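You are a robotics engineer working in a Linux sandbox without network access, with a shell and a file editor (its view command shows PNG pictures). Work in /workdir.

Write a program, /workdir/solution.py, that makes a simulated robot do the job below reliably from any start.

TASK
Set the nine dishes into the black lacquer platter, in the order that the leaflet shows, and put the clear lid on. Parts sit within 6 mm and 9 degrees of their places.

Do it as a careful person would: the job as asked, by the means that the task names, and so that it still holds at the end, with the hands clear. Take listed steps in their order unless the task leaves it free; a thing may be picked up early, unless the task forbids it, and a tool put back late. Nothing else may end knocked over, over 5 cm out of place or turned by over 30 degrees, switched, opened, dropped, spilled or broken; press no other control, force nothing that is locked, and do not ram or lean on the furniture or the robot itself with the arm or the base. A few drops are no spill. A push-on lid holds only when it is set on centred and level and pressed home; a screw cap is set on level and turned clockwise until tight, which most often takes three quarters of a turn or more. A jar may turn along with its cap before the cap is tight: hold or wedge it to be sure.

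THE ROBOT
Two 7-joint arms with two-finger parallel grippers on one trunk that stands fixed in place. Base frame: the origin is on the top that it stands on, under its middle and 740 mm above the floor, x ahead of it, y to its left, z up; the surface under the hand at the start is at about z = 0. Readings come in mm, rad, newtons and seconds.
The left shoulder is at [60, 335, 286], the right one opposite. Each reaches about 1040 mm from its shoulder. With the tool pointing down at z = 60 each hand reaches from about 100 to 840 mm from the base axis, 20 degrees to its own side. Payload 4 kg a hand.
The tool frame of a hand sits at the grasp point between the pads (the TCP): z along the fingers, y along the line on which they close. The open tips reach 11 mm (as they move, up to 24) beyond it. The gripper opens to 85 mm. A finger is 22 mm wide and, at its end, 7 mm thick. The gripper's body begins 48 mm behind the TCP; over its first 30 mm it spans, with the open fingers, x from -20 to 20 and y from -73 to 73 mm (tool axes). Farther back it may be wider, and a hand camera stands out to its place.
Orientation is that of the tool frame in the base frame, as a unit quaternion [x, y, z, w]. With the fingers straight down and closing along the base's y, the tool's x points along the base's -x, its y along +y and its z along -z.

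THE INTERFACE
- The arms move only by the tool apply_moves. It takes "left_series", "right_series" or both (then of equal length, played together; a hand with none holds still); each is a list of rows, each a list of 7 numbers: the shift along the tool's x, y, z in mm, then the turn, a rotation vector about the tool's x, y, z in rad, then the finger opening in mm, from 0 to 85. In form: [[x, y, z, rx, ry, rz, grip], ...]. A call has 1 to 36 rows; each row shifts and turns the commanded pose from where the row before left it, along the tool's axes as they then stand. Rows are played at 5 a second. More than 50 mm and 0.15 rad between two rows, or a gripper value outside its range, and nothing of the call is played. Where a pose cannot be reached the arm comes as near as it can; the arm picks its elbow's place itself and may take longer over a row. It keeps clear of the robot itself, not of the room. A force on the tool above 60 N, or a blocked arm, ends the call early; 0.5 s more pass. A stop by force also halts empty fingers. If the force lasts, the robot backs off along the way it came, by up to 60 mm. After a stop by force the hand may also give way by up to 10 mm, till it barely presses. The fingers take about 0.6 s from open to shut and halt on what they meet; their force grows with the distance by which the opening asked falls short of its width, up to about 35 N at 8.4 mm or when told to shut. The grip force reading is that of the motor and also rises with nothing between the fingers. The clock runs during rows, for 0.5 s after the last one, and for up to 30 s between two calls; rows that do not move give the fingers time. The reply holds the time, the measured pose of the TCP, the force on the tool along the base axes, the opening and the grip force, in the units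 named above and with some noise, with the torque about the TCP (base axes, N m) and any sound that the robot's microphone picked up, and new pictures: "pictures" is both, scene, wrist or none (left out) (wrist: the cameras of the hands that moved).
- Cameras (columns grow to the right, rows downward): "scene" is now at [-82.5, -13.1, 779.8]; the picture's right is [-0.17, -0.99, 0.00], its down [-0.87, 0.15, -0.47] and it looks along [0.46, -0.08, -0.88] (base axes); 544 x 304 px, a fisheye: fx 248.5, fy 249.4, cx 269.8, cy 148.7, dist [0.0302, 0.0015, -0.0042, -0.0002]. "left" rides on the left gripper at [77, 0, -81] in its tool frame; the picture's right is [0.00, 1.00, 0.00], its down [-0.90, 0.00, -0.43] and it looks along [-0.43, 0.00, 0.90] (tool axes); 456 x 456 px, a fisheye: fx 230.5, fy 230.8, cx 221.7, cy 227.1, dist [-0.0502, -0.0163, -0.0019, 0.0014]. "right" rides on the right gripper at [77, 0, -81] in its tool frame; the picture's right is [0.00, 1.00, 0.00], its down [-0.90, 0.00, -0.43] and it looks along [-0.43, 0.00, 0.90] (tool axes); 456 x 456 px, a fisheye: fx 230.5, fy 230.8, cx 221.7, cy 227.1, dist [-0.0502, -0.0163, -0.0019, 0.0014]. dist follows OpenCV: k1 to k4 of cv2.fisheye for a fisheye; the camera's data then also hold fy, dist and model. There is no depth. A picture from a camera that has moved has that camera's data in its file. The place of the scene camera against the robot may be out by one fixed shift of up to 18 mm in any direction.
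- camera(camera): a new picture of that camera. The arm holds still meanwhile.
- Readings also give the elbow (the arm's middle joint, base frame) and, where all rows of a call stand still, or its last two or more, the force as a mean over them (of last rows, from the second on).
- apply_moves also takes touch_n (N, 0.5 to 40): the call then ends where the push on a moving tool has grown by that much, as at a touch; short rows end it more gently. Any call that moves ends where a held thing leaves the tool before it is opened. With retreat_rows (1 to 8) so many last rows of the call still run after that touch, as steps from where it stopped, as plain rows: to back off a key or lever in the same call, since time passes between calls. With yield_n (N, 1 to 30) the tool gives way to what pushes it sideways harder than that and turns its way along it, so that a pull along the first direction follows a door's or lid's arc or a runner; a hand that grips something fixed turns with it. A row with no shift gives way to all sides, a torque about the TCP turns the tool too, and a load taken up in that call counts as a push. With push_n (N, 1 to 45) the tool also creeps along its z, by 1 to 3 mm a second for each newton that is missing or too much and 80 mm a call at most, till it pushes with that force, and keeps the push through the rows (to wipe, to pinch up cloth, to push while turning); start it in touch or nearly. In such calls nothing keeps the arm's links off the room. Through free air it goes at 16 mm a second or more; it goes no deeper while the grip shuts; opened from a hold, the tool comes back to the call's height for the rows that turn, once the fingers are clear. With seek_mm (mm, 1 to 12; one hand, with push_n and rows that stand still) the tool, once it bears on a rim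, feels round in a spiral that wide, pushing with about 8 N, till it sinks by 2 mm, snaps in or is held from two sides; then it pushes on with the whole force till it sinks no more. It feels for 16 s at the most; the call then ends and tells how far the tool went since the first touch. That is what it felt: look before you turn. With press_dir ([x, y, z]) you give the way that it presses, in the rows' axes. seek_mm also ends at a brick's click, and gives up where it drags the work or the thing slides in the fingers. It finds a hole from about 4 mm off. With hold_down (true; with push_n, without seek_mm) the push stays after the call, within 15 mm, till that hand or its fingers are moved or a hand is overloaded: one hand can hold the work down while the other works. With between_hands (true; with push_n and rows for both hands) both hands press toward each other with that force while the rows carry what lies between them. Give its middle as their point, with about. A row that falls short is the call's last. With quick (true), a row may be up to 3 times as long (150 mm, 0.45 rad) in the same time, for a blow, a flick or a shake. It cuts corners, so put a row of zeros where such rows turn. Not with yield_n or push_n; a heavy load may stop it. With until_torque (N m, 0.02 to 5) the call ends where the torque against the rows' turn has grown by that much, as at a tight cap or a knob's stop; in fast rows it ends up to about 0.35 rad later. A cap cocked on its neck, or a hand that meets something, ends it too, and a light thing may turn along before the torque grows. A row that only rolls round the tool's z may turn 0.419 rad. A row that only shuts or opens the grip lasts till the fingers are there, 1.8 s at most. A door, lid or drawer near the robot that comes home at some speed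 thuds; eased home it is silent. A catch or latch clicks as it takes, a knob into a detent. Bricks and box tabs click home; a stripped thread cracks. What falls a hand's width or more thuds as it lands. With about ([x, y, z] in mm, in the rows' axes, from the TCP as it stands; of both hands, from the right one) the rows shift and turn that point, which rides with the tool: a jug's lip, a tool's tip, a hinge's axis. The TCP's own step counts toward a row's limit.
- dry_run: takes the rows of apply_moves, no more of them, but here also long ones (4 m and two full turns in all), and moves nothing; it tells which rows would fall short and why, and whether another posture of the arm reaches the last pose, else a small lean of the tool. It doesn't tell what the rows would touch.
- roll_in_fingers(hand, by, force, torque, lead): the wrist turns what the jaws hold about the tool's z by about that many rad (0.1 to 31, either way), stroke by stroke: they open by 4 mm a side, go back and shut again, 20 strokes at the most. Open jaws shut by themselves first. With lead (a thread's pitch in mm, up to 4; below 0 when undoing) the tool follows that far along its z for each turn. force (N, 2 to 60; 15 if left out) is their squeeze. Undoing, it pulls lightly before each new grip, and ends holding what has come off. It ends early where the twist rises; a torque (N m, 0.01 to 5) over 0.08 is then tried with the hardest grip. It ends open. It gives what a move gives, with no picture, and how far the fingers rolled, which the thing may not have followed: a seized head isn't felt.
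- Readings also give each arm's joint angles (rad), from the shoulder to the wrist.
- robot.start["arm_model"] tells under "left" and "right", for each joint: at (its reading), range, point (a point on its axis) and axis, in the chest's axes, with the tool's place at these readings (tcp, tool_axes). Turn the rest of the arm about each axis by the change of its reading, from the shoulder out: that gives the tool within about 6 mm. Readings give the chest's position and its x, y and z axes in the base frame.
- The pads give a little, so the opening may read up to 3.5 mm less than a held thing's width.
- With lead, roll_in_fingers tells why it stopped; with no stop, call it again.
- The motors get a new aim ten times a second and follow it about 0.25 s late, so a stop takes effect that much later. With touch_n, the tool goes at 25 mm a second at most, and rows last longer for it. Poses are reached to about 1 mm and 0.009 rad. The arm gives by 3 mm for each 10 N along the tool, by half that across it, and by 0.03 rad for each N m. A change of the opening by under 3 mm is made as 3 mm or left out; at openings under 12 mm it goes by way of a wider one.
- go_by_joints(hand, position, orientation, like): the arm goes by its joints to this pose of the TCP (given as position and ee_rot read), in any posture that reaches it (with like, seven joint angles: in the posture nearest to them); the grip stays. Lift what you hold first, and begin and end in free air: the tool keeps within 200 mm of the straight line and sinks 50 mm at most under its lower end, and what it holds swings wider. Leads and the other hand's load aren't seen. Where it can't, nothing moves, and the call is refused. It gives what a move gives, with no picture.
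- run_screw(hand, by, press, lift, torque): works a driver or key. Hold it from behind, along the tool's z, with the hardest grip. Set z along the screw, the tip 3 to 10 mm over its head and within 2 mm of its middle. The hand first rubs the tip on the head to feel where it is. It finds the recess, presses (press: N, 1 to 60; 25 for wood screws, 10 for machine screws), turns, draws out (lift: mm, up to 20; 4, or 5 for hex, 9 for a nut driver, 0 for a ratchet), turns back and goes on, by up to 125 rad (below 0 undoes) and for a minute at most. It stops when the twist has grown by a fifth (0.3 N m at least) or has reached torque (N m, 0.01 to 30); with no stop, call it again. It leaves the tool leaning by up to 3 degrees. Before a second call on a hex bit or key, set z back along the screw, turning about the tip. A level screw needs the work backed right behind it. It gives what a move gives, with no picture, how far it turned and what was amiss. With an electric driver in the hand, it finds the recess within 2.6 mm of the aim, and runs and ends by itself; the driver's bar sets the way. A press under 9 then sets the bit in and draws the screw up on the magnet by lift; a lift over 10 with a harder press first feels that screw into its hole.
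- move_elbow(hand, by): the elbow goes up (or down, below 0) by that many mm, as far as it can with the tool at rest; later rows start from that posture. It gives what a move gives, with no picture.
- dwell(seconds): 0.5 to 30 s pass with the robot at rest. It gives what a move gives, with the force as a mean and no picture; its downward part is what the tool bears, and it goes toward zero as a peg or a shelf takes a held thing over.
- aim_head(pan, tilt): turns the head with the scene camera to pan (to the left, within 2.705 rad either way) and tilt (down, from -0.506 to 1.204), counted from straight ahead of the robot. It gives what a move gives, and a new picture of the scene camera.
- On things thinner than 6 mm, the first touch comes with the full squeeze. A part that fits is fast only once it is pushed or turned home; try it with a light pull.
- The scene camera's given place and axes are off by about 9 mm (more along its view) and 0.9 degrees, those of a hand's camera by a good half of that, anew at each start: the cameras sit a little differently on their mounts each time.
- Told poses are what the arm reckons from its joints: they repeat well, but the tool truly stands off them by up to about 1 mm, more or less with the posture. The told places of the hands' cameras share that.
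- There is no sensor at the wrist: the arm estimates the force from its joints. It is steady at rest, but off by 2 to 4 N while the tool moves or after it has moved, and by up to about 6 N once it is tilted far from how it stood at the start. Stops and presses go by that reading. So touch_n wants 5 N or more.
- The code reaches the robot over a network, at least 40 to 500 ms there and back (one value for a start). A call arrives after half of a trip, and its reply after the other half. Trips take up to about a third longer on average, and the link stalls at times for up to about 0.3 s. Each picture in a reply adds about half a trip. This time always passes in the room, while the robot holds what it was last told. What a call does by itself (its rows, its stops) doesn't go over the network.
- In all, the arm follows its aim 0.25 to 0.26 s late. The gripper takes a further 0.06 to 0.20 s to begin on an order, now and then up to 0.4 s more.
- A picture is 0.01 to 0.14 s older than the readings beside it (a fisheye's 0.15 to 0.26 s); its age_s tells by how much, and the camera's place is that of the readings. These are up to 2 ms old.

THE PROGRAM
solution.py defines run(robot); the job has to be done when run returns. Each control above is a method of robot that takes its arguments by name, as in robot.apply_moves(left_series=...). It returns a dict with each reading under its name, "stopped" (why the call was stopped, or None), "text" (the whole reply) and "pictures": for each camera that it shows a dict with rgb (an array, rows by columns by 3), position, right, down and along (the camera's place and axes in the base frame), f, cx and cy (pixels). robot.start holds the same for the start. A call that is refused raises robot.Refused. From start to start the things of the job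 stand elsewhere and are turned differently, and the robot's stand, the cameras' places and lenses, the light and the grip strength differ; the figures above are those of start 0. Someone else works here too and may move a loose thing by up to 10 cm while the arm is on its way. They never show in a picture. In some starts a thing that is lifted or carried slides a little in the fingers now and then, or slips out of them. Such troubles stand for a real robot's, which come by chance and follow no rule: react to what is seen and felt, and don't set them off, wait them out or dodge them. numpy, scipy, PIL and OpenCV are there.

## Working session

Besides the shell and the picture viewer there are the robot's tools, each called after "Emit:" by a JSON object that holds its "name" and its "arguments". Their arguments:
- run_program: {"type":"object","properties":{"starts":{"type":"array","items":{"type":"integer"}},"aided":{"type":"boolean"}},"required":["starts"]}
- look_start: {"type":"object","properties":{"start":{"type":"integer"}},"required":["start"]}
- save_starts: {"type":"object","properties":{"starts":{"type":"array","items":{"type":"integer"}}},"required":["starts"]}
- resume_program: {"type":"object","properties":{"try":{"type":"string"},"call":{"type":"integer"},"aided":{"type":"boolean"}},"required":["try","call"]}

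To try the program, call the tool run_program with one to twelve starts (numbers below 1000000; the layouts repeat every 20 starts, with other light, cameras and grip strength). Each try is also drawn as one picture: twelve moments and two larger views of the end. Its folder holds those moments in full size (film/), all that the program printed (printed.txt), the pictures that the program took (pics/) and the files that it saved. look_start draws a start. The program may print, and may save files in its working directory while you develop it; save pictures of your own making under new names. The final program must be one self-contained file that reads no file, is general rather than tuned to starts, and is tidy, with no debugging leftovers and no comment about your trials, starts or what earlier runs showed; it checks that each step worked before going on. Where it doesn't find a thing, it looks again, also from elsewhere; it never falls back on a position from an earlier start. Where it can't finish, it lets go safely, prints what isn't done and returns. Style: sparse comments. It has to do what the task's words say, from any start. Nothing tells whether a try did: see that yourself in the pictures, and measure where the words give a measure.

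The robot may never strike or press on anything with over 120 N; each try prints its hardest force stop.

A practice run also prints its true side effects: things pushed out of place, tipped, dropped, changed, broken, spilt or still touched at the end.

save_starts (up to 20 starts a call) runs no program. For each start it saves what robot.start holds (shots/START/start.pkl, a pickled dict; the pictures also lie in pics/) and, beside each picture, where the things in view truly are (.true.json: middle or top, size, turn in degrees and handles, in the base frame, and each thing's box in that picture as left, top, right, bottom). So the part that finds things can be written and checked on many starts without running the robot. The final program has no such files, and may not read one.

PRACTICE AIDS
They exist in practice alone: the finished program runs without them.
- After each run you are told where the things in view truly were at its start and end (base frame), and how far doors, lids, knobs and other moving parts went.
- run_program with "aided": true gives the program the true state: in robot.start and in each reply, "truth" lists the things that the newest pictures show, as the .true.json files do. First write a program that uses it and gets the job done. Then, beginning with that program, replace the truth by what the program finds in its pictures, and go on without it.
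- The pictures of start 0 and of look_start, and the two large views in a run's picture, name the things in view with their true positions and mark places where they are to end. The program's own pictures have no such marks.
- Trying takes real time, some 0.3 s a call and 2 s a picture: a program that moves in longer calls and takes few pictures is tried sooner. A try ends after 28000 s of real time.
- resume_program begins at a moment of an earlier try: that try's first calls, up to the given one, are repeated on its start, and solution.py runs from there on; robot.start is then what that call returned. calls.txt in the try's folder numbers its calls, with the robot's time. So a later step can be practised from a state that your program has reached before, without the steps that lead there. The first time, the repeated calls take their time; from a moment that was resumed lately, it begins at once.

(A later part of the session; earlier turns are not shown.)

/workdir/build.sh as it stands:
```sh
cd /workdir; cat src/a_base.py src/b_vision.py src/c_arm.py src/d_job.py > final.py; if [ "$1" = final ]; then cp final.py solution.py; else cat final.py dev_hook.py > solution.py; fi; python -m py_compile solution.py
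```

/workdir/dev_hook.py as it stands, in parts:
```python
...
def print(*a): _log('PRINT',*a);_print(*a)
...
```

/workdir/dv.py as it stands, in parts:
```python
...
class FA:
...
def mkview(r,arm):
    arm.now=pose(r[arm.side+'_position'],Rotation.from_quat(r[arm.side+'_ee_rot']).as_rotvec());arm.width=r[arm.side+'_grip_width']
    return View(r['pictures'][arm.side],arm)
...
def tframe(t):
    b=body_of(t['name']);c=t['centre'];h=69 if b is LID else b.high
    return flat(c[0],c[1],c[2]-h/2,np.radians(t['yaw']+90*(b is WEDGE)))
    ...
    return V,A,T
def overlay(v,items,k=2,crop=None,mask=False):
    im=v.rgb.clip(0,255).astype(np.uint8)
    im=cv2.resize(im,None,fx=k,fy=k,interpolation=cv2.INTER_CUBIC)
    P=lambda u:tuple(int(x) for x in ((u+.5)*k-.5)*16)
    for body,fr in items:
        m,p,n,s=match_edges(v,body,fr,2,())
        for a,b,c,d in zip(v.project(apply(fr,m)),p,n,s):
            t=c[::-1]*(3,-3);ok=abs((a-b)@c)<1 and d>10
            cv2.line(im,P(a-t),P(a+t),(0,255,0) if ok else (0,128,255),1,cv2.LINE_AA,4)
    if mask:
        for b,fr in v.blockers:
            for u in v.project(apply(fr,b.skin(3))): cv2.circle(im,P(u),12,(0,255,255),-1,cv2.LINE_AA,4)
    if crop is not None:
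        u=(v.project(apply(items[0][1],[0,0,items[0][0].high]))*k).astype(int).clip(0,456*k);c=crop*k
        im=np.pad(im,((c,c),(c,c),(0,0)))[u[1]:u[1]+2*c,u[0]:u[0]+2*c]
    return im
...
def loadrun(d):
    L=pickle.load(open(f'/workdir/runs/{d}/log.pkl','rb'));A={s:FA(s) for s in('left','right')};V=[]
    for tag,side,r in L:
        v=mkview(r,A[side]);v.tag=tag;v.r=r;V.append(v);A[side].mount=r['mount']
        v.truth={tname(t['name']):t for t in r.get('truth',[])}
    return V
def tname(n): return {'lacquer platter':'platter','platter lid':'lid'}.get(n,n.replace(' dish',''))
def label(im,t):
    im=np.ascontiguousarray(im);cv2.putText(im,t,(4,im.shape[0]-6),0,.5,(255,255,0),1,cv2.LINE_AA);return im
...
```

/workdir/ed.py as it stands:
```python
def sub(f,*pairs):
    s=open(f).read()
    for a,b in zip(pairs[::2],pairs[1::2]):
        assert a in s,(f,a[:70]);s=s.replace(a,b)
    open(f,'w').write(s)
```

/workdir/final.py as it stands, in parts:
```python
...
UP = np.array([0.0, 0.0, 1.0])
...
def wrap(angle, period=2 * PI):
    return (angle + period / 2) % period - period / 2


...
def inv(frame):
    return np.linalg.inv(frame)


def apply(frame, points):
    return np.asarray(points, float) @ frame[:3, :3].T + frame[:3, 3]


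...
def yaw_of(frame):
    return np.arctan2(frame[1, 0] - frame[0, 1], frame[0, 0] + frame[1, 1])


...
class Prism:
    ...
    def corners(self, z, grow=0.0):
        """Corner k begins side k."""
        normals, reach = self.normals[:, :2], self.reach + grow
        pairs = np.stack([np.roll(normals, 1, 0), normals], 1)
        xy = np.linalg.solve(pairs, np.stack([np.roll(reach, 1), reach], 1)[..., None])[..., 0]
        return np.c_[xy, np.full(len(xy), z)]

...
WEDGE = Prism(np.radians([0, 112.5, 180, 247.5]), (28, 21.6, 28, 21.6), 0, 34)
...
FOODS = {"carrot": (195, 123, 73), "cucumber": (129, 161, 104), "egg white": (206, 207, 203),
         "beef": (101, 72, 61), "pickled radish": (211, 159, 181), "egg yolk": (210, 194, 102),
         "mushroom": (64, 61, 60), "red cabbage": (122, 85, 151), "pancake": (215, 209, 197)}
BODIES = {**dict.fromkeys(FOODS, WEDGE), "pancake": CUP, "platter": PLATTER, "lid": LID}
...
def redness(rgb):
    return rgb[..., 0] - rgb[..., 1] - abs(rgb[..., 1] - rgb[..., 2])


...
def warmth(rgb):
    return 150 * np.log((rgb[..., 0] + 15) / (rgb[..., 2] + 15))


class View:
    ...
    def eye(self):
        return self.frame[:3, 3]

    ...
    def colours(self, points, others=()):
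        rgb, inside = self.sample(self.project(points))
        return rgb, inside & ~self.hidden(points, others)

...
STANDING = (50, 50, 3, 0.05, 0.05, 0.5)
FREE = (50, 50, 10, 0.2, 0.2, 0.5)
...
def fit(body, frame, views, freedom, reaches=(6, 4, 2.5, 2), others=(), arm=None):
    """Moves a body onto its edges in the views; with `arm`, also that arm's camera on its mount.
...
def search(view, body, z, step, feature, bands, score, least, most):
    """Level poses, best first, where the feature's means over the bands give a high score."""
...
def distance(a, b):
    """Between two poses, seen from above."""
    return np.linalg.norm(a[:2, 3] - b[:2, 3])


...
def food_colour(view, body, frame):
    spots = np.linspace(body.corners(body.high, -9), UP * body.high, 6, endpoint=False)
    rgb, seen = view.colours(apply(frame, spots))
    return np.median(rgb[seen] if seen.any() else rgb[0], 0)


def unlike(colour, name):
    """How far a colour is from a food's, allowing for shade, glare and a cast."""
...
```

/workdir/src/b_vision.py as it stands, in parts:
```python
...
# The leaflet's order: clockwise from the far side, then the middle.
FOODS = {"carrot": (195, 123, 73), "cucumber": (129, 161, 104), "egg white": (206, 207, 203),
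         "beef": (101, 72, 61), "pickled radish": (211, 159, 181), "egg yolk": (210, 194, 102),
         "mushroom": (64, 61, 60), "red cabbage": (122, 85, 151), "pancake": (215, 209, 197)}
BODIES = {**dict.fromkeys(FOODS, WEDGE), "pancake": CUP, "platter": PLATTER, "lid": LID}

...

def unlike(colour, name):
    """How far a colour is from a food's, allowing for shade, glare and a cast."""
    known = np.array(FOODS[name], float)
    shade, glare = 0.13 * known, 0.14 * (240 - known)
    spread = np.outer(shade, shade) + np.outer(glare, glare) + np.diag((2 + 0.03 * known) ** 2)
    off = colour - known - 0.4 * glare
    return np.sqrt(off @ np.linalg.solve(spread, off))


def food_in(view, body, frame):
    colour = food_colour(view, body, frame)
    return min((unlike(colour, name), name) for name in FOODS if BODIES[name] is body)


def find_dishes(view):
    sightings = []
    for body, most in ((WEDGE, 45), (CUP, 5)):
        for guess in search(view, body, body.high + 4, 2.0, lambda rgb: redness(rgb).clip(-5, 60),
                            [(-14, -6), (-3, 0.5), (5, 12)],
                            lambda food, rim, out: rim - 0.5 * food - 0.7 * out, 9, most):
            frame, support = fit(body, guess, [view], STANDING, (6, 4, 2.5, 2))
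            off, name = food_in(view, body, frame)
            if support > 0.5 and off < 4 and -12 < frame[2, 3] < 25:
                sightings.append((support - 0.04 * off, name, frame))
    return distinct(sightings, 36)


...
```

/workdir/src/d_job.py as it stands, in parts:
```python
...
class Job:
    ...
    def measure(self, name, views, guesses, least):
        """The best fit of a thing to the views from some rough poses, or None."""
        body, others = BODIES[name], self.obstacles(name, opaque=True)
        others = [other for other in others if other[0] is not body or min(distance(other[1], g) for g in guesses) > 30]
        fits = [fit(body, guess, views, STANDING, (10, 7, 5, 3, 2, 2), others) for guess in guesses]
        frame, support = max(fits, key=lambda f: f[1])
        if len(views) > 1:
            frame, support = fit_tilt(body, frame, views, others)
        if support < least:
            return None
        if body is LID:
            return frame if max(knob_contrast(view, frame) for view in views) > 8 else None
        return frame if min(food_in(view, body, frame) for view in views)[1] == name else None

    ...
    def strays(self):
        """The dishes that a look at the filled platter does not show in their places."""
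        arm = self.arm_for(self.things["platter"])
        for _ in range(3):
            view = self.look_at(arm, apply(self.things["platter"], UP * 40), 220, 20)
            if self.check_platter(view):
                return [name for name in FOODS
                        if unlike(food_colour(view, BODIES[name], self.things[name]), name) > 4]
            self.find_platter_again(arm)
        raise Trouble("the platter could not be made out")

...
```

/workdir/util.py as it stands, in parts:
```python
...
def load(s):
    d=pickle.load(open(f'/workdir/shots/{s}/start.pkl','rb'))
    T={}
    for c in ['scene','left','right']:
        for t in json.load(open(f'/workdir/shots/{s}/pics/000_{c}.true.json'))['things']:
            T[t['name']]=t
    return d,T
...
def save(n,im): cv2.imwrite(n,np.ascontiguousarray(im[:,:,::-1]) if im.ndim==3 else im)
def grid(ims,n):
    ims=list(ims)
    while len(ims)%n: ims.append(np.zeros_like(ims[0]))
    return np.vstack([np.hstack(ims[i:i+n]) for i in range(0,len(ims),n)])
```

```bash
cd /workdir && python - <<'E'
from dv import *
V=loadrun('012_start11');ims=[]
for i in (35,36,38,39,40,49):
    v=V[i];v.arm.mount=v.r['mount'];f=v.r['things'].get('beef')
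    if f is None: continue
    if v.r['carried']: f=v.tool@v.r['held']
    c=food_colour(v,WEDGE,f);print(i,v.tag,c,sorted((round(unlike(c,n),1),n) for n in FOODS)[:3],fit(WEDGE,f,[v],STANDING)[1])
    ims.append(label(overlay(v,[(WEDGE,f)],3,70),v.tag))
save('v/a.png',grid(ims,3))
E
```

```text
35 locate beef [97.11 69.34 55.49] [(np.float64(0.7), 'beef'), (np.float64(4.0), 'carrot'), (np.float64(5.0), 'egg yolk')] 0.9979405659951172
36 locate beef [97.54 65.2  48.33] [(np.float64(1.3), 'beef'), (np.float64(3.9), 'carrot'), (np.float64(5.1), 'egg yolk')] 0.9993569823074405
38 hover beef [131.93  96.52  79.71] [(np.float64(1.9), 'beef'), (np.float64(3.0), 'carrot'), (np.float64(4.4), 'egg yolk')] 0.9870616142803029
39 confirm beef [139.85  97.17  73.84] [(np.float64(2.5), 'carrot'), (np.float64(3.3), 'beef'), (np.float64(4.5), 'egg yolk')] 0.9873753997068994
40 locate beef [137.63  95.61  72.87] [(np.float64(2.6), 'carrot'), (np.float64(3.2), 'beef'), (np.float64(4.5), 'egg yolk')] 0.8540753284619375
49 locate beef [133.98  93.08  72.28] [(np.float64(2.8), 'beef'), (np.float64(2.8), 'carrot'), (np.float64(4.5), 'egg yolk')] 0.8564938140849275
```

View /workdir/v/a.png

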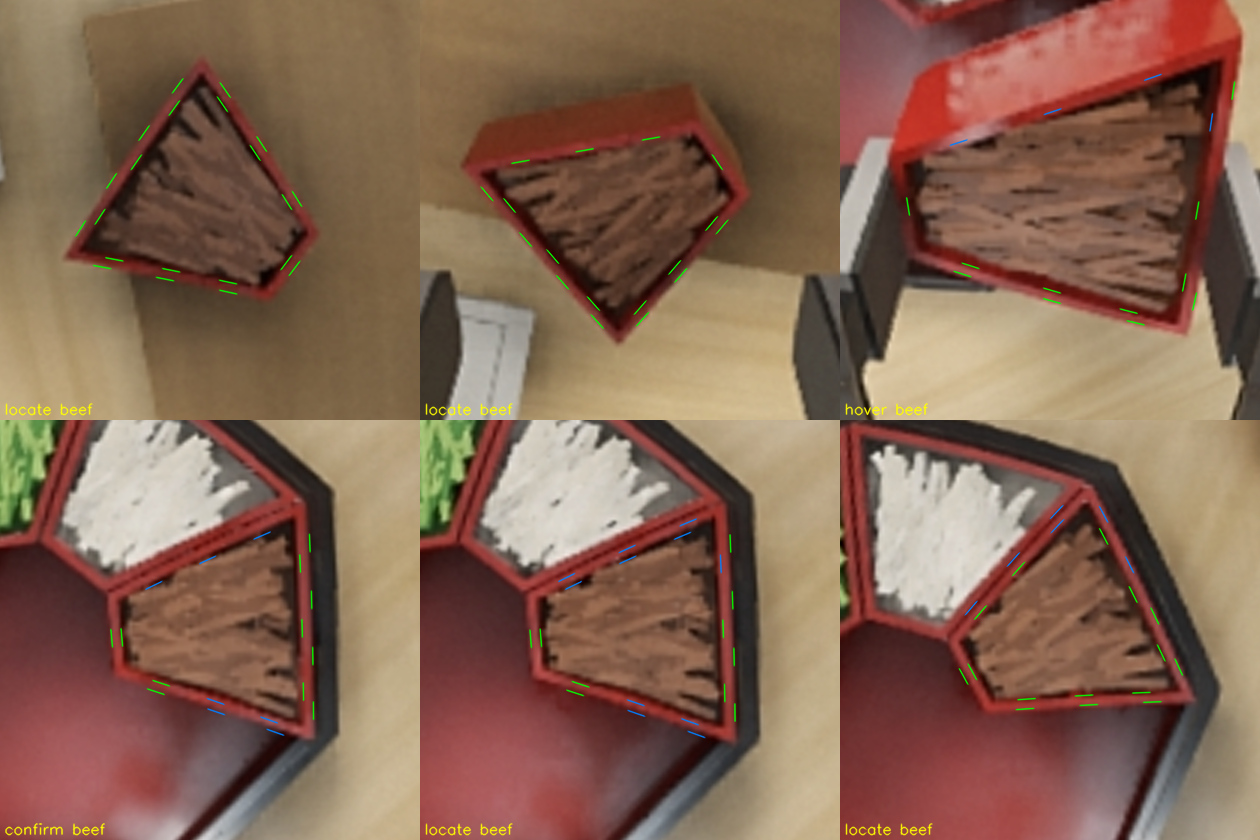

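```bash
cd /workdir && cat t3.py | head -40; cat > c1.py <<'E'
from dv import *
import glob,os
from t3 import datasets
D=[]
def add(key,v,truth):
    for n,t in truth.items():
        n=tname(n)
        if n not in FOODS or t['tilt']>3: continue
        b=BODIES[n];f=tframe(t)
        if np.linalg.norm(v.eye-f[:3,3])>480 or distance(f,v.frame)>1.1*(v.eye[2]-f[2,3]-34): continue
        f,s=fit(b,f,[v],STANDING,(8,5,3,2))
        if s<.6: continue
        spots=np.linspace(b.corners(b.high,-9),UP*b.high,6,endpoint=False)
        rgb,seen=v.colours(apply(f,spots))
        if seen.mean()<.8: continue
        ring=apply(f,b.corners(b.high,-1.2)[None]);r,_=v.colours(np.linspace(ring[0],np.roll(ring[0],1,0),7)[1:-1])
        px=v.rgb[v.lit];w=warmth(px);ok=(px[:,1]>140)&(px[:,1]<215)&(w>15)&(w<75)
        D.append(dict(key=key,n=n,c=np.median(rgb[seen],0),all=rgb[seen],rim=np.median(r.reshape(-1,3),0),wood=np.median(px[ok],0) if ok.sum()>100 else None,side=v.arm.side,d=np.linalg.norm(v.eye-f[:3,3]),tag=getattr(v,'tag','')))
for d in sorted(glob.glob('runs/0*_start*/log.pkl')):
    d=d.split('/')[1]
    if d<'007': continue
    for v in loadrun(d):
        v.arm.mount=v.r['mount']
        if v.tag.startswith(('hover','set_down','pick')) or 'lid' in v.tag: continue
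        add(d,v,v.truth)
import json
for s in range(20):
    st=pickle.load(open(f'shots/{s}/start.pkl','rb'))
    for side in('left','right'):
        v=mkview(st,FA(side));add(f'shot_start{s}',v,{t['name']:t for t in json.load(open(glob.glob(f'shots/{s}/pics/*{side}.true.json')[0]))['things']})
pickle.dump(D,open('colours2.pkl','wb'));print(len(D))
E
sed -i 's/^from t3 import datasets//' c1.py; time python c1.py
```

```text
from dv import *
from util import load
def datasets():
    for s in (0,4,5,17):
        V,A,T=loadlog(f'runs/005_start{s}/log.pkl')
        for side,a in A.items():
            fit(PLATTER,tframe(T['lacquer platter']),[v for v in V if v.arm is a and v.tag=='platter'],LEVEL,(16,12,8,5,3,2,2),arm=a)
        for i,v in enumerate(V):
            if v.tag in('survey','park') or i%4==0: yield f'{s}.{i}.{v.tag[:6]}',v,T
    for s in range(20):
        d,T=load(s)
        for side in('left','right'): yield f'S{s}{side[0]}',mkview(d,FA(side)),T
if __name__=='__main__':
  what=sys.argv[1];TP=[];FP=[];MISS=[]
  for tag,v,T in datasets():
    body={'w':WEDGE,'c':CUP,'p':PLATTER,'l':LID}[what]
    c=search_dishes(v,body) if what in 'wc' else search_platter(v) if what=='p' else search_lid(v)
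    tt={n:t for n,t in T.items() if body_of(n) is body};hit=set()
    for val,f in c[:12]:
        g,sup=fit(body,f,[v],STANDING,(8,6,4,3,2,2))
        m=[n for n,t in tt.items() if np.hypot(*(f[:2,3]-t['centre'][:2]))<25]
        if m: hit.add(m[0]);TP.append((round(float(val)),round(sup,2),tag,m[0][:8],*perr(g,tt[m[0]])[:4].round().tolist()))
        else: FP.append((round(float(val)),round(sup,2),tag,*f[:2,3].round().tolist()))
    for n,t in tt.items():
        P=apply(tframe(t),body.corners(body.high,10));_,seen=v.colours(P)
        if n not in hit and seen.all() and np.hypot(*(t['centre'][:2]-v.eye[:2]))<.9*(v.eye[2]-38): MISS.append((tag,n))
  print(len(TP),'true; val',np.percentile([t[0] for t in TP],(5,25,50)),'sup',np.percentile([t[1] for t in TP],(5,25,50)))
  print('bad pose',[t for t in TP if abs(t[7])>10 or np.hypot(t[4],t[5])>20][:14])
  print(len(FP),'false',sorted(FP,key=lambda t:-t[0])[:10],sorted(FP,key=lambda t:-t[1])[:8]);print('miss',MISS)
1363
real	0m40.403s
user	0m38.018s
sys	0m0.487s
```

```bash
cd /workdir && cat > c2.py <<'E'
from dv import *
D=pickle.load(open('colours2.pkl','rb'))
D=[d for d in D if d['wood'] is not None]
N=list(FOODS);y=np.array([N.index(d['n']) for d in D]);C=np.array([d['c'] for d in D]);W=np.array([d['wood'] for d in D]);K=np.array([d['key'].split('_')[1] for d in D])
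print(np.bincount(y))
old=np.array([[unlike(c,n) for n in N] for c in C]);old[:,8]+=100*(y!=8);old[y==8,:8]+=100
print('old wrong',[(N[a],N[b],k) for a,b,k in zip(y,old.argmin(1),K) if a!=b]);print('old own',np.percentile(old[np.arange(len(y)),y],(50,95,99,100)))
def feats(C,off):
    L=np.log(C+off);return np.c_[L[:,1],L[:,0]-L[:,1],L[:,1]-L[:,2]]
print('wood',np.percentile(feats(W,0),(1,10,50,90,99),axis=0))
for name,F in (('plain',feats(C,15)),('wb',feats(C/W*W[:,1:2]*np.median(W/W[:,1:2],0),15))):
    M=[F[y==k].mean(0) for k in range(9)];S=[np.cov(F[y==k].T) for k in range(9)]
    d=np.array([np.sqrt(np.einsum('ij,jk,ik->i',F-m,np.linalg.inv(s),F-m)) for m,s in zip(M,S)]).T
    print(name)
    for k in range(9):
        o=d[y==k][:,:8].copy()
        if k<8:o[:,k]=99
        print(f'{N[k]:15}',M[k],np.sqrt(np.diag(S[k])),'own max %.1f'%d[y==k,k].max(),'other min %.1f'%o.min(),N[o.min(0).argmin()])
im=np.full((700,1400,3),255,np.uint8);F=feats(C,15)
for f,c,k in zip(F,C,y):
    col=tuple(int(x) for x in (c if k not in(2,8) else (0,0,255) if k==2 else (0,200,200)))
    cv2.circle(im,(int(300+f[1]*500),int(400-f[2]*400)),3,col,-1)
    cv2.circle(im,(int(1000+f[1]*500),int(700-(f[0]-3.5)*330)),3,col,-1)
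save('v/a.png',im)
E
python c2.py
```

```text
[203 166 166 189 146 166  83 109 135]
old wrong [('beef', 'carrot', np.str_('start11')), ('beef', 'carrot', np.str_('start11')), ('beef', 'carrot', np.str_('start11')), ('beef', 'carrot', np.str_('start11')), ('beef', 'carrot', np.str_('start11')), ('beef', 'carrot', np.str_('start11')), ('beef', 'carrot', np.str_('start11')), ('beef', 'carrot', np.str_('start11')), ('beef', 'carrot', np.str_('start11')), ('beef', 'carrot', np.str_('start11')), ('beef', 'carrot', np.str_('start11')), ('beef', 'carrot', np.str_('start11')), ('beef', 'carrot', np.str_('start11')), ('beef', 'carrot', np.str_('start11')), ('beef', 'carrot', np.str_('start11')), ('beef', 'carrot', np.str_('start11')), ('beef', 'carrot', np.str_('start11')), ('beef', 'carrot', np.str_('start11')), ('beef', 'carrot', np.str_('start11')), ('beef', 'carrot', np.str_('start11')), ('beef', 'carrot', np.str_('start11')), ('beef', 'carrot', np.str_('start11')), ('beef', 'carrot', np.str_('start8'))]
old own [1.02 2.4  3.05 3.47]
wood [[5.1  0.03 0.13]
 [5.11 0.06 0.15]
 [5.13 0.09 0.19]
 [5.15 0.12 0.23]
 [5.19 0.13 0.24]]
plain
carrot          [5.   0.36 0.52] [0.09 0.05 0.12] own max 3.5 other min 4.3 beef
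cucumber        [ 5.19 -0.2   0.42] [0.05 0.04 0.08] own max 3.6 other min 5.9 egg yolk
egg white       [5.4  0.01 0.02] [0.04 0.02 0.02] own max 3.0 other min 5.5 beef
beef            [4.67 0.27 0.15] [0.14 0.05 0.05] own max 3.5 other min 5.4 mushroom
pickled radish  [ 5.11  0.27 -0.13] [0.06 0.04 0.03] own max 3.6 other min 5.2 carrot
egg yolk        [5.33 0.07 0.61] [0.05 0.03 0.09] own max 4.0 other min 5.9 cucumber
mushroom        [ 4.38  0.02 -0.01] [0.15 0.04 0.04] own max 3.4 other min 6.7 beef
red cabbage     [ 4.64  0.29 -0.49] [0.12 0.06 0.08] own max 3.6 other min 8.1 carrot
pancake         [5.4  0.02 0.06] [0.03 0.02 0.02] own max 3.1 other min 0.3 egg white
wb
carrot          [5.   0.36 0.51] [0.09 0.05 0.11] own max 3.7 other min 4.9 beef
cucumber        [ 5.19 -0.21  0.42] [0.05 0.03 0.07] own max 3.4 other min 11.3 red cabbage
egg white       [5.4  0.   0.02] [0.04 0.01 0.01] own max 4.0 other min 6.0 cucumber
beef            [4.67 0.26 0.14] [0.14 0.04 0.04] own max 3.7 other min 7.7 mushroom
pickled radish  [ 5.11  0.27 -0.12] [0.06 0.03 0.03] own max 4.7 other min 5.2 carrot
egg yolk        [5.33 0.07 0.61] [0.05 0.02 0.08] own max 5.3 other min 9.1 carrot
mushroom        [ 4.38  0.02 -0.01] [0.15 0.02 0.02] own max 3.4 other min 9.0 beef
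red cabbage     [ 4.64  0.31 -0.47] [0.12 0.05 0.07] own max 4.0 other min 9.2 carrot
pancake         [5.4  0.02 0.06] [0.03 0.01 0.02] own max 4.3 other min 0.8 egg white
```

View /workdir/v/a.png

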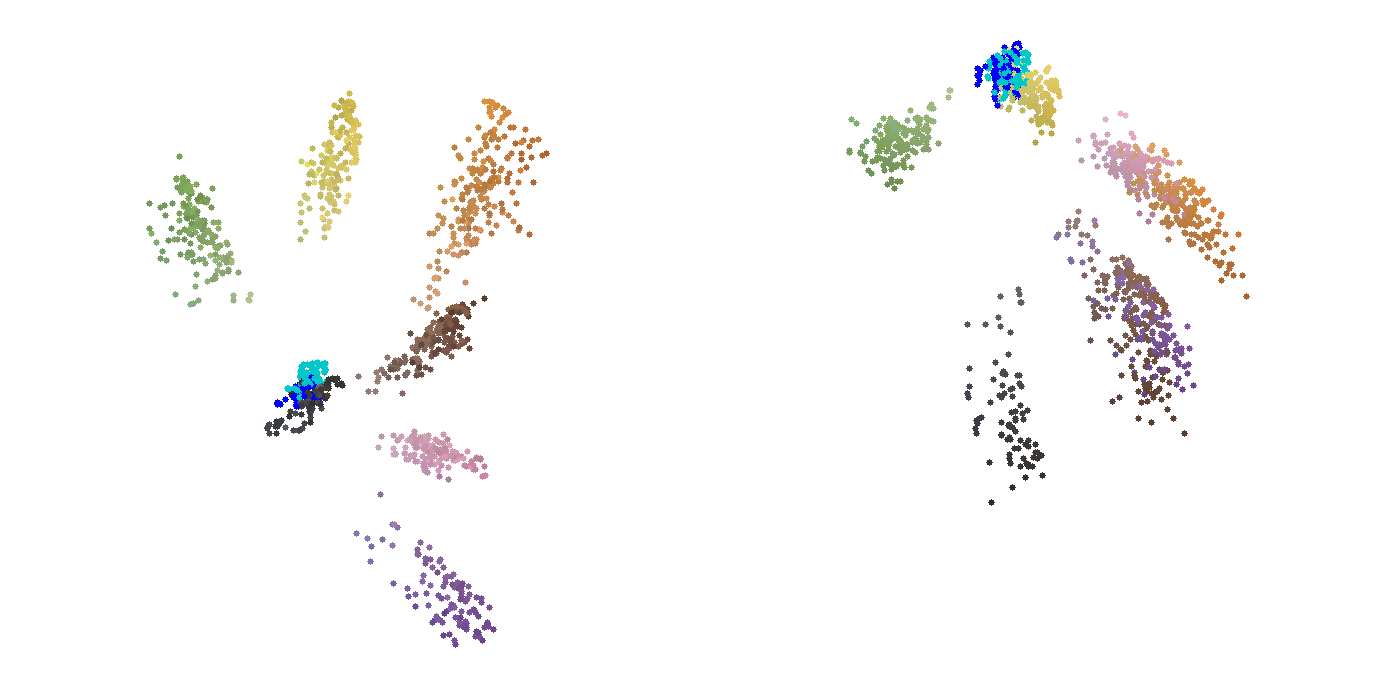

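```bash
cd /workdir && cat > c3.py <<'E'
from dv import *
D=pickle.load(open('colours2.pkl','rb'))
N=list(FOODS);y=np.array([N.index(d['n']) for d in D]);C=np.array([d['c'] for d in D])
def tone(rgb):
    r,g,b=np.moveaxis(np.log(np.asarray(rgb,float)+15),-1,0);return np.stack([g,r-g,g-b],-1)
M={n:tuple((np.exp(np.log(C[y==k]+15).mean(0))-15).round().astype(int).tolist()) for k,n in enumerate(N)};print(M)
for g,s,a,b,c in ((.15,.12,.04,.08,.03),(.12,.12,.04,.08,.03),(.15,.1,.05,.06,.03),(.18,.1,.05,.05,.035),(.13,.1,.05,.07,.033)):
    d=[]
    for n in N:
        m=tone(M[n]);gl=g*(tone((235,235,235))-m);sat=s*m*(0,1,1)
        S=np.outer(gl,gl)+np.outer(sat,sat)+np.diag([a+b*(5.4-m[0]),c,c])**2
        o=tone(C)-m;d.append(np.sqrt(np.einsum('ij,jk,ik->i',o,np.linalg.inv(S),o)))
    d=np.array(d).T;own=d[np.arange(len(y)),y];o=d[:,:8].copy();w=y<8;o[np.flatnonzero(w),y[w]]=99
    print((g,s,a,b,c),'own',np.percentile(own,(50,95,99,100)),'margin',np.percentile((o.min(1)-own)[w],(0,.2,1,5)),[round(float(own[y==k].max()),1) for k in range(9)],[round(float((o.min(1)-own)[y==k].min()),1) for k in range(8)])
E
python c3.py
```

```text
{'carrot': (198, 134, 74), 'cucumber': (132, 165, 103), 'egg white': (209, 206, 202), 'beef': (124, 91, 76), 'pickled radish': (202, 151, 174), 'egg yolk': (207, 192, 98), 'mushroom': (66, 65, 65), 'red cabbage': (124, 89, 154), 'pancake': (212, 206, 195)}
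(0.15, 0.12, 0.04, 0.08, 0.03) own [1.28 2.77 3.68 5.3 ] margin [0.83 1.64 2.21 3.1 ] [5.3, 3.9, 2.3, 3.5, 2.5, 3.2, 3.7, 3.2, 2.6] [0.8, 2.8, 2.1, 1.8, 2.5, 3.3, 2.2, 3.4]
(0.12, 0.12, 0.04, 0.08, 0.03) own [1.34 2.89 3.73 5.32] margin [0.76 1.58 2.18 3.47] [5.3, 4.0, 2.4, 3.6, 2.7, 3.3, 3.7, 3.4, 2.7] [0.8, 2.7, 2.7, 1.8, 2.8, 3.2, 2.2, 3.1]
(0.15, 0.1, 0.05, 0.06, 0.03) own [1.27 2.82 3.73 5.32] margin [0.88 1.75 2.53 3.27] [5.3, 3.9, 2.3, 3.5, 2.5, 2.9, 3.7, 3.2, 2.4] [0.9, 2.9, 2.6, 1.8, 2.5, 3.2, 2.5, 3.2]
(0.18, 0.1, 0.05, 0.05, 0.035) own [1.14 2.51 3.29 4.75] margin [1.07 1.59 2.33 2.85] [4.7, 3.4, 2.0, 3.1, 2.2, 2.8, 3.2, 2.8, 2.2] [1.1, 2.5, 2.2, 1.5, 2.1, 2.6, 2.5, 2.9]
(0.13, 0.1, 0.05, 0.07, 0.033) own [1.25 2.72 3.61 4.9 ] margin [0.69 1.46 2.44 3.5 ] [4.9, 3.7, 2.1, 3.4, 2.4, 2.8, 3.4, 3.2, 2.3] [0.7, 2.6, 2.9, 1.5, 2.7, 2.8, 2.4, 2.6]
```

```bash
cd /workdir && python - <<'E'
from ed import sub
sub('src/b_vision.py',
'''FOODS = {"carrot": (195, 123, 73), "cucumber": (129, 161, 104), "egg white": (206, 207, 203),
         "beef": (101, 72, 61), "pickled radish": (211, 159, 181), "egg yolk": (210, 194, 102),
         "mushroom": (64, 61, 60), "red cabbage": (122, 85, 151), "pancake": (215, 209, 197)}
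''','''FOODS = {"carrot": (198, 132, 74), "cucumber": (132, 165, 103), "egg white": (209, 206, 202),
         "beef": (120, 88, 74), "pickled radish": (202, 151, 174), "egg yolk": (207, 192, 98),
         "mushroom": (66, 65, 65), "red cabbage": (124, 89, 154), "pancake": (212, 206, 195)}
''',
'''def unlike(colour, name):
    """How far a colour is from a food's, allowing for shade, glare and a cast."""
    known = np.array(FOODS[name], float)
    shade, glare = 0.13 * known, 0.14 * (240 - known)
    spread = np.outer(shade, shade) + np.outer(glare, glare) + np.diag((2 + 0.03 * known) ** 2)
    off = colour - known - 0.4 * glare
    return np.sqrt(off @ np.linalg.solve(spread, off))
''','''def tone(colour):
    """Brightness and two hue ratios, as logarithms."""
    red, green, blue = np.log(np.add(colour, 15.0))
    return np.array([green, red - green, green - blue])


def unlike(colour, name):
    """How far a colour is from a food's, allowing for glare, fading, shade and a cast."""
    known, white = tone(FOODS[name]), tone((235, 235, 235))
    glare, fading = 0.18 * (white - known), known * (0, 0.1, 0.1)
    shade = 0.044 + 0.05 * (white - known)[0]
    spread = np.outer(glare, glare) + np.outer(fading, fading) + np.diag([shade, 0.035, 0.035]) ** 2
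    off = tone(colour) - known
    return np.sqrt(off @ np.linalg.solve(spread, off))
''',
'''def find_dishes(view):''','''def may_hold(view, frame, name):
    """Whether what lies in a dish at that pose can be the named food."""
    return unlike(food_colour(view, BODIES[name], frame), name) < min(5.5, food_in(view, BODIES[name], frame)[0] + 1.5)


def find_dishes(view):''',
'support > 0.5 and off < 4 and','support > 0.5 and off < 4.5 and')
sub('src/d_job.py',
'return frame if min(food_in(view, body, frame) for view in views)[1] == name else None','return frame if any(may_hold(view, frame, name) for view in views) else None',
'''                return [name for name in FOODS
                        if unlike(food_colour(view, BODIES[name], self.things[name]), name) > 4]
''','''                return [name for name in FOODS if not may_hold(view, self.things[name], name)]
''')
E
sh build.sh; cd runs; for s in 0 3 8 10 11 17; do echo == $s; grep -E "^ *[0-9.]+ (take_overview|calibrate|strays)" 012_start$s/debug.txt | head -8| cut -c1-150; done; grep -A11 "read_overview" 012_start17/debug.txt | grep -E "read_over|mush"
```

```text
== 0
  81.3 take_overview [314.9 -85.7   0. ] yaw 2.1 tilt 0.0[array([528.9, -40.7])] (2.3s)
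 104.6 calibrate right [-1.3  5.1 -9.8] [-10.2   7.3   1.9]  ERR [-0.1  0.5 -0. ] 0.1 tilt 0 (0.4s)
 135.5 calibrate left [ -1.   -5.8 -14.1] [-4.5  0.4  3.2]  ERR [ 0.2 -0.4 -0. ] -0.1 tilt 0 (0.5s)
 773.0 strays [] (0.1s)
== 3
  75.2 take_overview [304.   50.8   0. ] yaw -10.8 tilt 0.0[array([518. ,  60.8])] (2.4s)
 102.3 calibrate right [ 2.   1.2 -0.8] [4.1 3.2 4. ]  ERR [ 0.7 -0.6  0. ] 0.1 tilt 0 (0.4s)
 136.9 calibrate left [-1.6  2.  -0.9] [-4.7 -1.5  0. ]  ERR [ 0.   0.9 -0. ] 0.3 tilt 0 (0.5s)
 707.4 strays [] (0.1s)
== 8
  83.4 take_overview [298.9  17.1   0. ] yaw -15.1 tilt 0.0[array([537.9,   7.1])] (2.4s)
 108.8 calibrate right [ 1.6 -3.5 -7.7] [ 6.9 13.1 -1.6]  ERR [ 0.6 -0.5 -0. ] 0.1 tilt 0 (0.5s)
 141.8 calibrate left [-1.7 -3.7  3.6] [-0.7  9.5 -7.5]  ERR [ 0.4 -0.8  0. ] 0.0 tilt 0 (0.5s)
 681.0 strays [] (0.1s)
== 10
  84.0 take_overview [359.7 -39.7   0. ] yaw 10.8 tilt 0.0[array([528.7, -39.7])] (2.4s)
 108.7 calibrate right [ 2.8 -0.7 -5.8] [-10.1 -10.5  14.6]  ERR [ 0.  -1.5  0. ] -0.2 tilt 0 (0.4s)
 140.9 calibrate left [-2.5  0.5 -7.5] [-4.3  2.7  3.4]  ERR [ 0.2 -0.3 -0. ] 0.5 tilt 0 (0.5s)
 596.4 strays [] (0.1s)
== 11
  84.1 take_overview [ 305.  -158.5    0. ] yaw 2.6 tilt 0.0[array([ 529. , -138.5])] (2.4s)
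 110.9 calibrate right [-0.5  4.5 -5.3] [ 3.6 14.6 -2.8]  ERR [ 0.8 -0.2 -0. ] 0.1 tilt 0 (0.4s)
 146.0 calibrate left [ 1.1 -3.1 -3.5] [ -6.5 -14.6  -9.7]  ERR [-0.9  0.8 -0. ] -0.0 tilt 0 (0.5s)
 483.6 take_overview [ 309.9 -158.5    0. ] yaw 3.1 tilt 0.0[array([ 529. , -138.5])] (2.1s)
 578.0 take_overview [ 310.4 -159.2    0. ] yaw 3.0 tilt 0.0[array([ 529. , -138.5])] (2.0s)
 671.1 take_overview [ 310.2 -158.5    0. ] yaw 3.0 tilt 0.0[array([ 529. , -138.5])] (2.3s)
 777.2 take_overview [ 309.9 -158.6    0. ] yaw 3.1 tilt 0.0[array([ 529. , -138.5])] (2.0s)
 871.2 take_overview [ 310.2 -159.3    0. ] yaw 3.0 tilt 0.0[array([ 529. , -138.5])] (2.0s)
== 17
  76.2 take_overview [284.2 255.3   0. ] yaw -6.2 tilt 0.0[array([528.2, 255.3])] (2.4s)
 104.7 calibrate right [-0.8 -1.5 -0.6] [8.  4.4 0.3]  ERR [ 1.3  0.4 -0. ] -0.0 tilt 0 (0.4s)
 138.7 calibrate left [-1.4  2.8  3.3] [-7.2  3.6  2.1]  ERR [-0.7  1.   0. ] -0.2 tilt 0 (0.5s)
 227.5 take_overview [286.2 261.3   0. ] yaw -6.0 tilt 0.0[array([528.2, 255.3])] (1.9s)
 310.1 take_overview [283.4 259.9  -0. ] yaw -6.2 tilt 0.0[array([528.2, 255.3])] (1.6s)
 390.6 take_overview [285.7 261.9   0. ] yaw -6.0 tilt 0.0[array([528.2, 255.3])] (2.0s)
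1046.4 strays [] (0.1s)
 138.7 read_overview 
 227.5 read_overview 
 310.1 read_overview 
 390.6 read_overview 
          mushroom [514.1 613.4   4. ] yaw -53.6 tilt 0.2 ERR [ 1.1  7.4 -2. ] 110.4 tilt 13 (20.2s)
```

```bash
cd /workdir/runs; for s in 0 3 8 10 17; do echo == $s; grep -v -E "^ *[0-9.]+ +(dry|fit)" 012_start$s/debug.txt | awk '/choose (red cabbage|pancake|lid)/{p=1} p' | grep -E "hold change|TOUCH|let go|confirm|push_n" | grep -v " pic "| cut -c1-150; done
```

```text
== 0
 692.8   hold change [ 0.   1.  -0.6] [1.  1.2 0.6]  ERR [-1.1  0.6 -0.3] 0.4 tilt 0
 702.2    # 367 left 8 {'touch_n': 6} [357.0, -46.4, 50.2] F [-0.7, -0.5, 0.6] w 55.9 31.1 stopped in row 6 (left hand): TOUCH 
 702.2   let go at [-0.1  0.   0.1] yaw -0.0 tilt 0.0
 707.1 confirm red cabbage True off [-0.1 -1.7  0.2] yaw -0.9 tilt 0.0 ERR [ 0.  -0.1  0.7] -0.4 tilt 0 (0.1s)
 758.0   hold change [ 0.7 -0.4 -0.5] [ 2.7  0.7 -0. ]  ERR [ 1.4  0.8 -0.9] -0.2 tilt 0
 766.4    # 400 left 10 {'touch_n': 6} [320.1, -88.6, 65.1] F [-0.6, 2.4, 0.4] w 58.1 32.0 stopped in row 9 (left hand): TOUCH 
 766.4   let go at [ 0.3  0.2 -0.2] yaw -45.0 tilt 0.5
 771.1 confirm pancake True off [-1.1 -1.4  1. ] yaw -0.1 tilt 0.8 ERR [-0.7 -0.   1.5] 0.4 tilt 0 (0.1s)
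 806.3   hold change [ 0.7 -0.2  0.1] [0.8 0.4 0.6]  ERR [ 0.5  0.2 -0.8] 0.2 tilt 1
 814.4    # 432 right 10 {'touch_n': 6} [317.2, -90.6, 92.7] F [0.3, -0.4, -1.6] w 25.9 30.5 stopped in row 10 (right hand): TOUCH 
 816.5    # 433 right 8 {'push_n': 20, 'press_dir': [np.float64(-0.005965386744230007), np.float64(-0.011338238429301732), np.float64(0.99991792588707
 816.5   let go at [ 0.5  0.  -1.8] yaw 45.0 tilt 0.1
 821.6 confirm lid True off [-1.1  0.  -2.2] yaw -0.1 tilt 0.5 ERR [-0.3  0.2 -1.7] 0.3 tilt 0 (0.1s)
== 3
 596.5   let go at [214.8 291.1  23.2] yaw -13.7 tilt 0.3
 622.9   hold change [ 0.4  0.3 -1.1] [3.3 3.9 0.9]  ERR [-1.7  2.  -1.1] 1.3 tilt 1
 633.3    # 353 left 8 {'touch_n': 6} [350.9, 84.4, 50.7] F [-3.1, -0.7, 4.3] w 56.0 29.5 stopped in row 5 (left hand): TOUCH 
 633.3   let go at [-0.8  0.3  0.8] yaw -0.2 tilt 0.3
 638.8 confirm red cabbage True off [ 0.2 -1.9 -0.5] yaw -1.2 tilt 0.3 ERR [-0.2  1.1 -0. ] 0.4 tilt 0 (0.1s)
 690.4   hold change [-0.2  1.  -1.1] [ 0.6 -0.5  0. ]  ERR [-0.5  1.8  1. ] 4.5 tilt 0
 699.6    # 384 left 10 {'touch_n': 6} [307.3, 48.3, 66.1] F [-1.4, 0.2, 2.3] w 59.5 32.8 stopped in row 8 (left hand): TOUCH 
 699.6   let go at [ 0.4 -0.7 -0. ] yaw 44.9 tilt 0.2
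 704.9 confirm pancake True off [ 0.6 -0.1  0.7] yaw -0.0 tilt 0.9 ERR [-0.7  2.   1.2] 3.4 tilt 0 (0.1s)
 734.0   hold change [ 0.2 -0.1  0.1] [-0.1  0.2 -0.4]  ERR [-0.8  1.3  0. ] 0.5 tilt 0
 742.1    # 413 left 9 {'touch_n': 6} [304.9, 50.8, 93.8] F [-1.9, 0.3, -0.9] w 25.5 27.0 stopped in row 7 (left hand): TOUCH 
 744.4    # 414 left 8 {'push_n': 20, 'press_dir': [np.float64(-0.1197016663698272), np.float64(-0.0004262480763803714), np.float64(0.9928098153125118
 744.4   let go at [ 0.3 -0.7 -0.5] yaw -0.2 tilt 0.3
 750.1 confirm lid True off [-1.3  0.3 -1.6] yaw 0.4 tilt 0.3 ERR [-0.1  1.  -1.1] 0.8 tilt 0 (0.1s)
== 8
 599.2   hold change [-0.2  1.1 -1.2] [1.3 0.8 0.7]  ERR [-0.6  0.7 -0.8] 0.9 tilt 0
 609.0    # 380 left 8 {'touch_n': 6} [344.7, 53.5, 49.8] F [-3.8, 2.0, 1.8] w 56.1 31.3 stopped in row 7 (left hand): TOUCH 
 609.0   let go at [-0.6  0.5 -0.9] yaw -0.3 tilt 0.4
 614.1 confirm red cabbage True off [-0.2 -1.9  0.3] yaw -0.6 tilt 0.3 ERR [ 0.6 -0.2  0.8] 0.7 tilt 0 (0.1s)
 665.1   hold change [-0.1  0.6 -1.7] [ 1. -0. -0.]  ERR [ 0.7  0.1 -0.2] 0.5 tilt 0
 673.9    # 412 left 10 {'touch_n': 6} [294.2, 23.6, 66.4] F [0.5, 0.5, 0.5] w 58.5 31.9 stopped in row 9 (left hand): TOUCH 
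 673.9   let go at [ 0.2 -0.8 -0.3] yaw -0.2 tilt 0.2
 678.8 confirm pancake True off [ 0.4 -1.4  1. ] yaw 0.1 tilt 0.8 ERR [-0.1 -0.7  1.4] 0.3 tilt 0 (0.1s)
 716.1   hold change [-0.1 -0.5 -0.2] [-0.   0.5  0. ]  ERR [ 0.5 -0.6  0.4] 0.9 tilt 0
 724.3    # 444 right 10 {'touch_n': 6} [295.1, 24.9, 93.6] F [-1.1, -0.6, -1.4] w 26.1 30.1 stopped in row 9 (right hand): TOUCH 
 726.5    # 445 right 8 {'push_n': 20, 'press_dir': [np.float64(-0.005613557421847264), np.float64(0.0007207135063708368), np.float64(0.99998398414430
 726.5   let go at [ 0.8  0.3 -1.1] yaw 90.0 tilt 0.2
 732.1 confirm lid True off [-0.2 -0.8 -1.4] yaw -0.3 tilt 0.1 ERR [-0.  -0.9 -0.9] 0.1 tilt 0 (0.1s)
== 10
 536.1   hold change [ 0.3  1.4 -0.8] [0.6 0.8 0.1]  ERR [-1.1  0.8  0.2] -0.1 tilt 0
 546.4    # 312 left 8 {'touch_n': 6} [399.8, 7.8, 50.5] F [-2.8, -1.7, -0.1] w 56.0 21.8 stopped in row 8 (left hand): TOUCH 
 546.4   let go at [-0.3  0.1  0.2] yaw -0.1 tilt 0.1
 551.5 confirm red cabbage True off [ 0.2 -1.1 -0.3] yaw -0.1 tilt 0.4 ERR [0.2 0.3 0.2] 0.2 tilt 0 (0.1s)
 579.8   hold change [-0.1 -0.7 -1.7] [1.6 0.  0. ]  ERR [ 1.   0.9 -0.1] 2.3 tilt 0
 589.1    # 338 left 10 {'touch_n': 6} [367.2, -37.6, 66.2] F [-2.1, -0.4, 0.7] w 58.2 23.2 stopped in row 9 (left hand): TOUCH 
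 589.1   let go at [-0.2 -0.3 -0.3] yaw -45.2 tilt 0.1
 594.1 confirm pancake True off [-0.5 -0.3  0.7] yaw -0.0 tilt 0.5 ERR [0.1 0.1 1.2] 1.5 tilt 0 (0.1s)
 631.6   hold change [-1.3 -2.  -0.3] [ 0.6 -0.2  0.3]  ERR [ 1.9 -0.7 -0.3] -0.4 tilt 0
 639.8    # 370 right 9 {'touch_n': 6} [364.0, -39.5, 93.2] F [2.5, 0.5, -1.7] w 25.9 21.7 stopped in row 9 (right hand): TOUCH 
 642.0    # 371 right 8 {'push_n': 20, 'press_dir': [np.float64(-0.0061635685502014065), np.float64(-0.00989930704850676), np.float64(0.99993200475966
 642.0   let go at [ 1.6 -0.5 -1.6] yaw 89.8 tilt 0.3
 647.5 confirm lid True off [-1.1 -0.5 -1.4] yaw 0.3 tilt 0.7 ERR [ 0.1 -1.  -0.9] -0.4 tilt 0 (0.1s)
== 17
 962.4   hold change [ 0.4  1.  -6.2] [ 1.3  0.5 -0.2]  ERR [-0.9  1.7 -0.1] 0.2 tilt 0
 973.3    # 461 left 8 {'touch_n': 6} [333.1, 298.5, 55.3] F [-0.9, -0.6, 0.4] w 56.1 38.1 stopped in row 5 (left hand): TOUCH 
 973.3   let go at [ 0.8  0.3 -0.4] yaw 0.0 tilt 0.1
 979.0 confirm red cabbage True off [ 0.5 -1.3  0.1] yaw -0.1 tilt 0.5 ERR [-0.8  0.9  0.6] 0.2 tilt 0 (0.1s)
1028.5   hold change [-4.2 -0.6 -1.5] [-0.1  1.3  0. ]  ERR [ 1.1 -1.3 -0.8] -0.9 tilt 0
1038.2    # 491 right 10 {'touch_n': 6} [289.4, 264.7, 65.8] F [1.0, 0.1, 0.5] w 57.9 39.6 stopped in row 10 (right hand): TOUCH 
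1038.2   let go at [ 0.5 -0.1 -0.8] yaw 89.9 tilt 0.4
1043.8 confirm pancake True off [0.5 1.7 1.5] yaw -0.1 tilt 0.6 ERR [ 1.  -0.6  2. ] -0.7 tilt 0 (0.1s)
1071.8   hold change [ 0.2 -1.3  0.1] [0.5 0.2 0.2]  ERR [ 0.6 -0.9 -0.2] -0.4 tilt 0
1080.9    # 520 right 10 {'touch_n': 6} [288.5, 261.6, 92.9] F [-0.6, -1.4, 0.1] w 25.5 36.5 stopped in row 10 (right hand): TOUCH 
1083.2    # 521 right 8 {'push_n': 20, 'press_dir': [np.float64(0.005346049846520899), np.float64(-0.005945382788955975), np.float64(0.999968035576403
1083.2   let go at [ 0.4  0.6 -1.5] yaw 45.2 tilt 0.3
1089.2 confirm lid True off [-0.8 -0.8 -2.1] yaw -0.6 tilt 0.6 ERR [ 1.5 -1.  -1.6] 0.2 tilt 0 (0.1s)
```

```bash
cd /workdir/runs; grep -h -i -E "sound|heard|click|thud|micro" 012_start*/debug.txt | cut -c1-250 | head; grep -h push_n 012_start*/debug.txt | sed 's/.*]}//' | cut -c1-330; head -5 012_start0/calls.txt | cut -c1-200; grep -h -i -E "sound|heard|click|thud" 012_start*/calls.txt | head -5 | cut -c1-200
```

```text
 [317.5, -90.4, 92.4] F [-2.2, -3.9, 18.8] w 25.9 30.1  
 [364.0, -39.4, 92.9] F [-0.5, -4.1, 18.4] w 25.9 21.6  
 [288.7, 261.8, 92.7] F [-1.2, -6.0, 17.3] w 25.5 36.8  
 [305.2, 50.8, 93.5] F [-5.6, 4.0, 17.7] w 25.5 27.1  
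 [295.2, 25.4, 93.4] F [-4.6, -5.2, 17.7] w 26.1 30.2  
1 0.1 s dry_run
2 7.8 s apply_moves
3 13.6 s apply_moves
4 13.6 s dry_run
5 21.4 s apply_moves
```

```bash
cd /workdir && sed -i 's/^def overlay/def centre_crop(v,p,c=60,k=3):\n    im=cv2.resize(v.rgb.clip(0,255).astype(np.uint8),None,fx=k,fy=k,interpolation=cv2.INTER_CUBIC);u=(v.project(np.array(p,float))*k).astype(int).clip(0,456*k);c*=k\n    return np.pad(im,((c,c),(c,c),(0,0)))[u[1]:u[1]+2*c,u[0]:u[0]+2*c]\ndef overlay/' dv.py && python - <<'E'
from dv import *
V=loadrun('012_start17');ims=[]
for i,v in enumerate(V):
    if v.tag.startswith('take_over') and 'mushroom' in v.truth:
        v.arm.mount=V[-1].r['mount'] if V[-1].arm is v.arm else [w for w in V if w.arm is v.arm][-1].r['mount']
        t=v.truth['mushroom'];f=tframe(t)
        if distance(f,v.frame)>1.15*(v.eye[2]-38): continue
        g,s=fit(WEDGE,f,[v],FREE,(8,6,4,3,2,2));g2,s2=fit(WEDGE,f,[v],STANDING)
        c=search(v,WEDGE,38,2.0,lambda rgb: redness(rgb).clip(-5, 60),[(-14, -6), (-3, 0.5), (5, 12)],lambda food, rim, out: rim - 0.5 * food - 0.7 * out, 3, 200)
        print(i,v.eye,round(s,2),round(s2,2),[(k,round(np.degrees(wrap(yaw_of(x)-yaw_of(f))))) for k,x in enumerate(c) if distance(x,f)<25],food_in(v,WEDGE,g))
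        ims.append(label(centre_crop(v,t['centre'],35,4),str(i)))
save('v/a.png',grid(ims,5))
E
```

```text
2 [382.87 420.96 361.02] 0.99 0.75 [(4, -4), (7, 116), (8, -124)] (np.float64(2.5563224971865037), 'mushroom')
3 [221.26 625.04 361.61] 0.0 0.0 [] (np.float64(8.838145023165355), 'beef')
20 [294.14 452.82 319.83] 0.96 0.65 [(12, -4), (13, 104), (14, -136)] (np.float64(2.5781804293876904), 'mushroom')
32 [436.81 360.52 310.85] 0.0 0.0 [] (np.float64(7.363326533065079), 'mushroom')
33 [301.37 621.95 310.94] 0.98 0.72 [(7, 8), (8, -112), (11, 128)] (np.float64(2.207488952379278), 'mushroom')
36 [382.55 421.46 359.54] 0.75 0.75 [(4, -4), (7, 116), (8, -124)] (np.float64(3.4612035283848313), 'mushroom')
37 [219.67 625.63 359.84] 0.0 0.0 [] (np.float64(8.728104115240237), 'beef')
```

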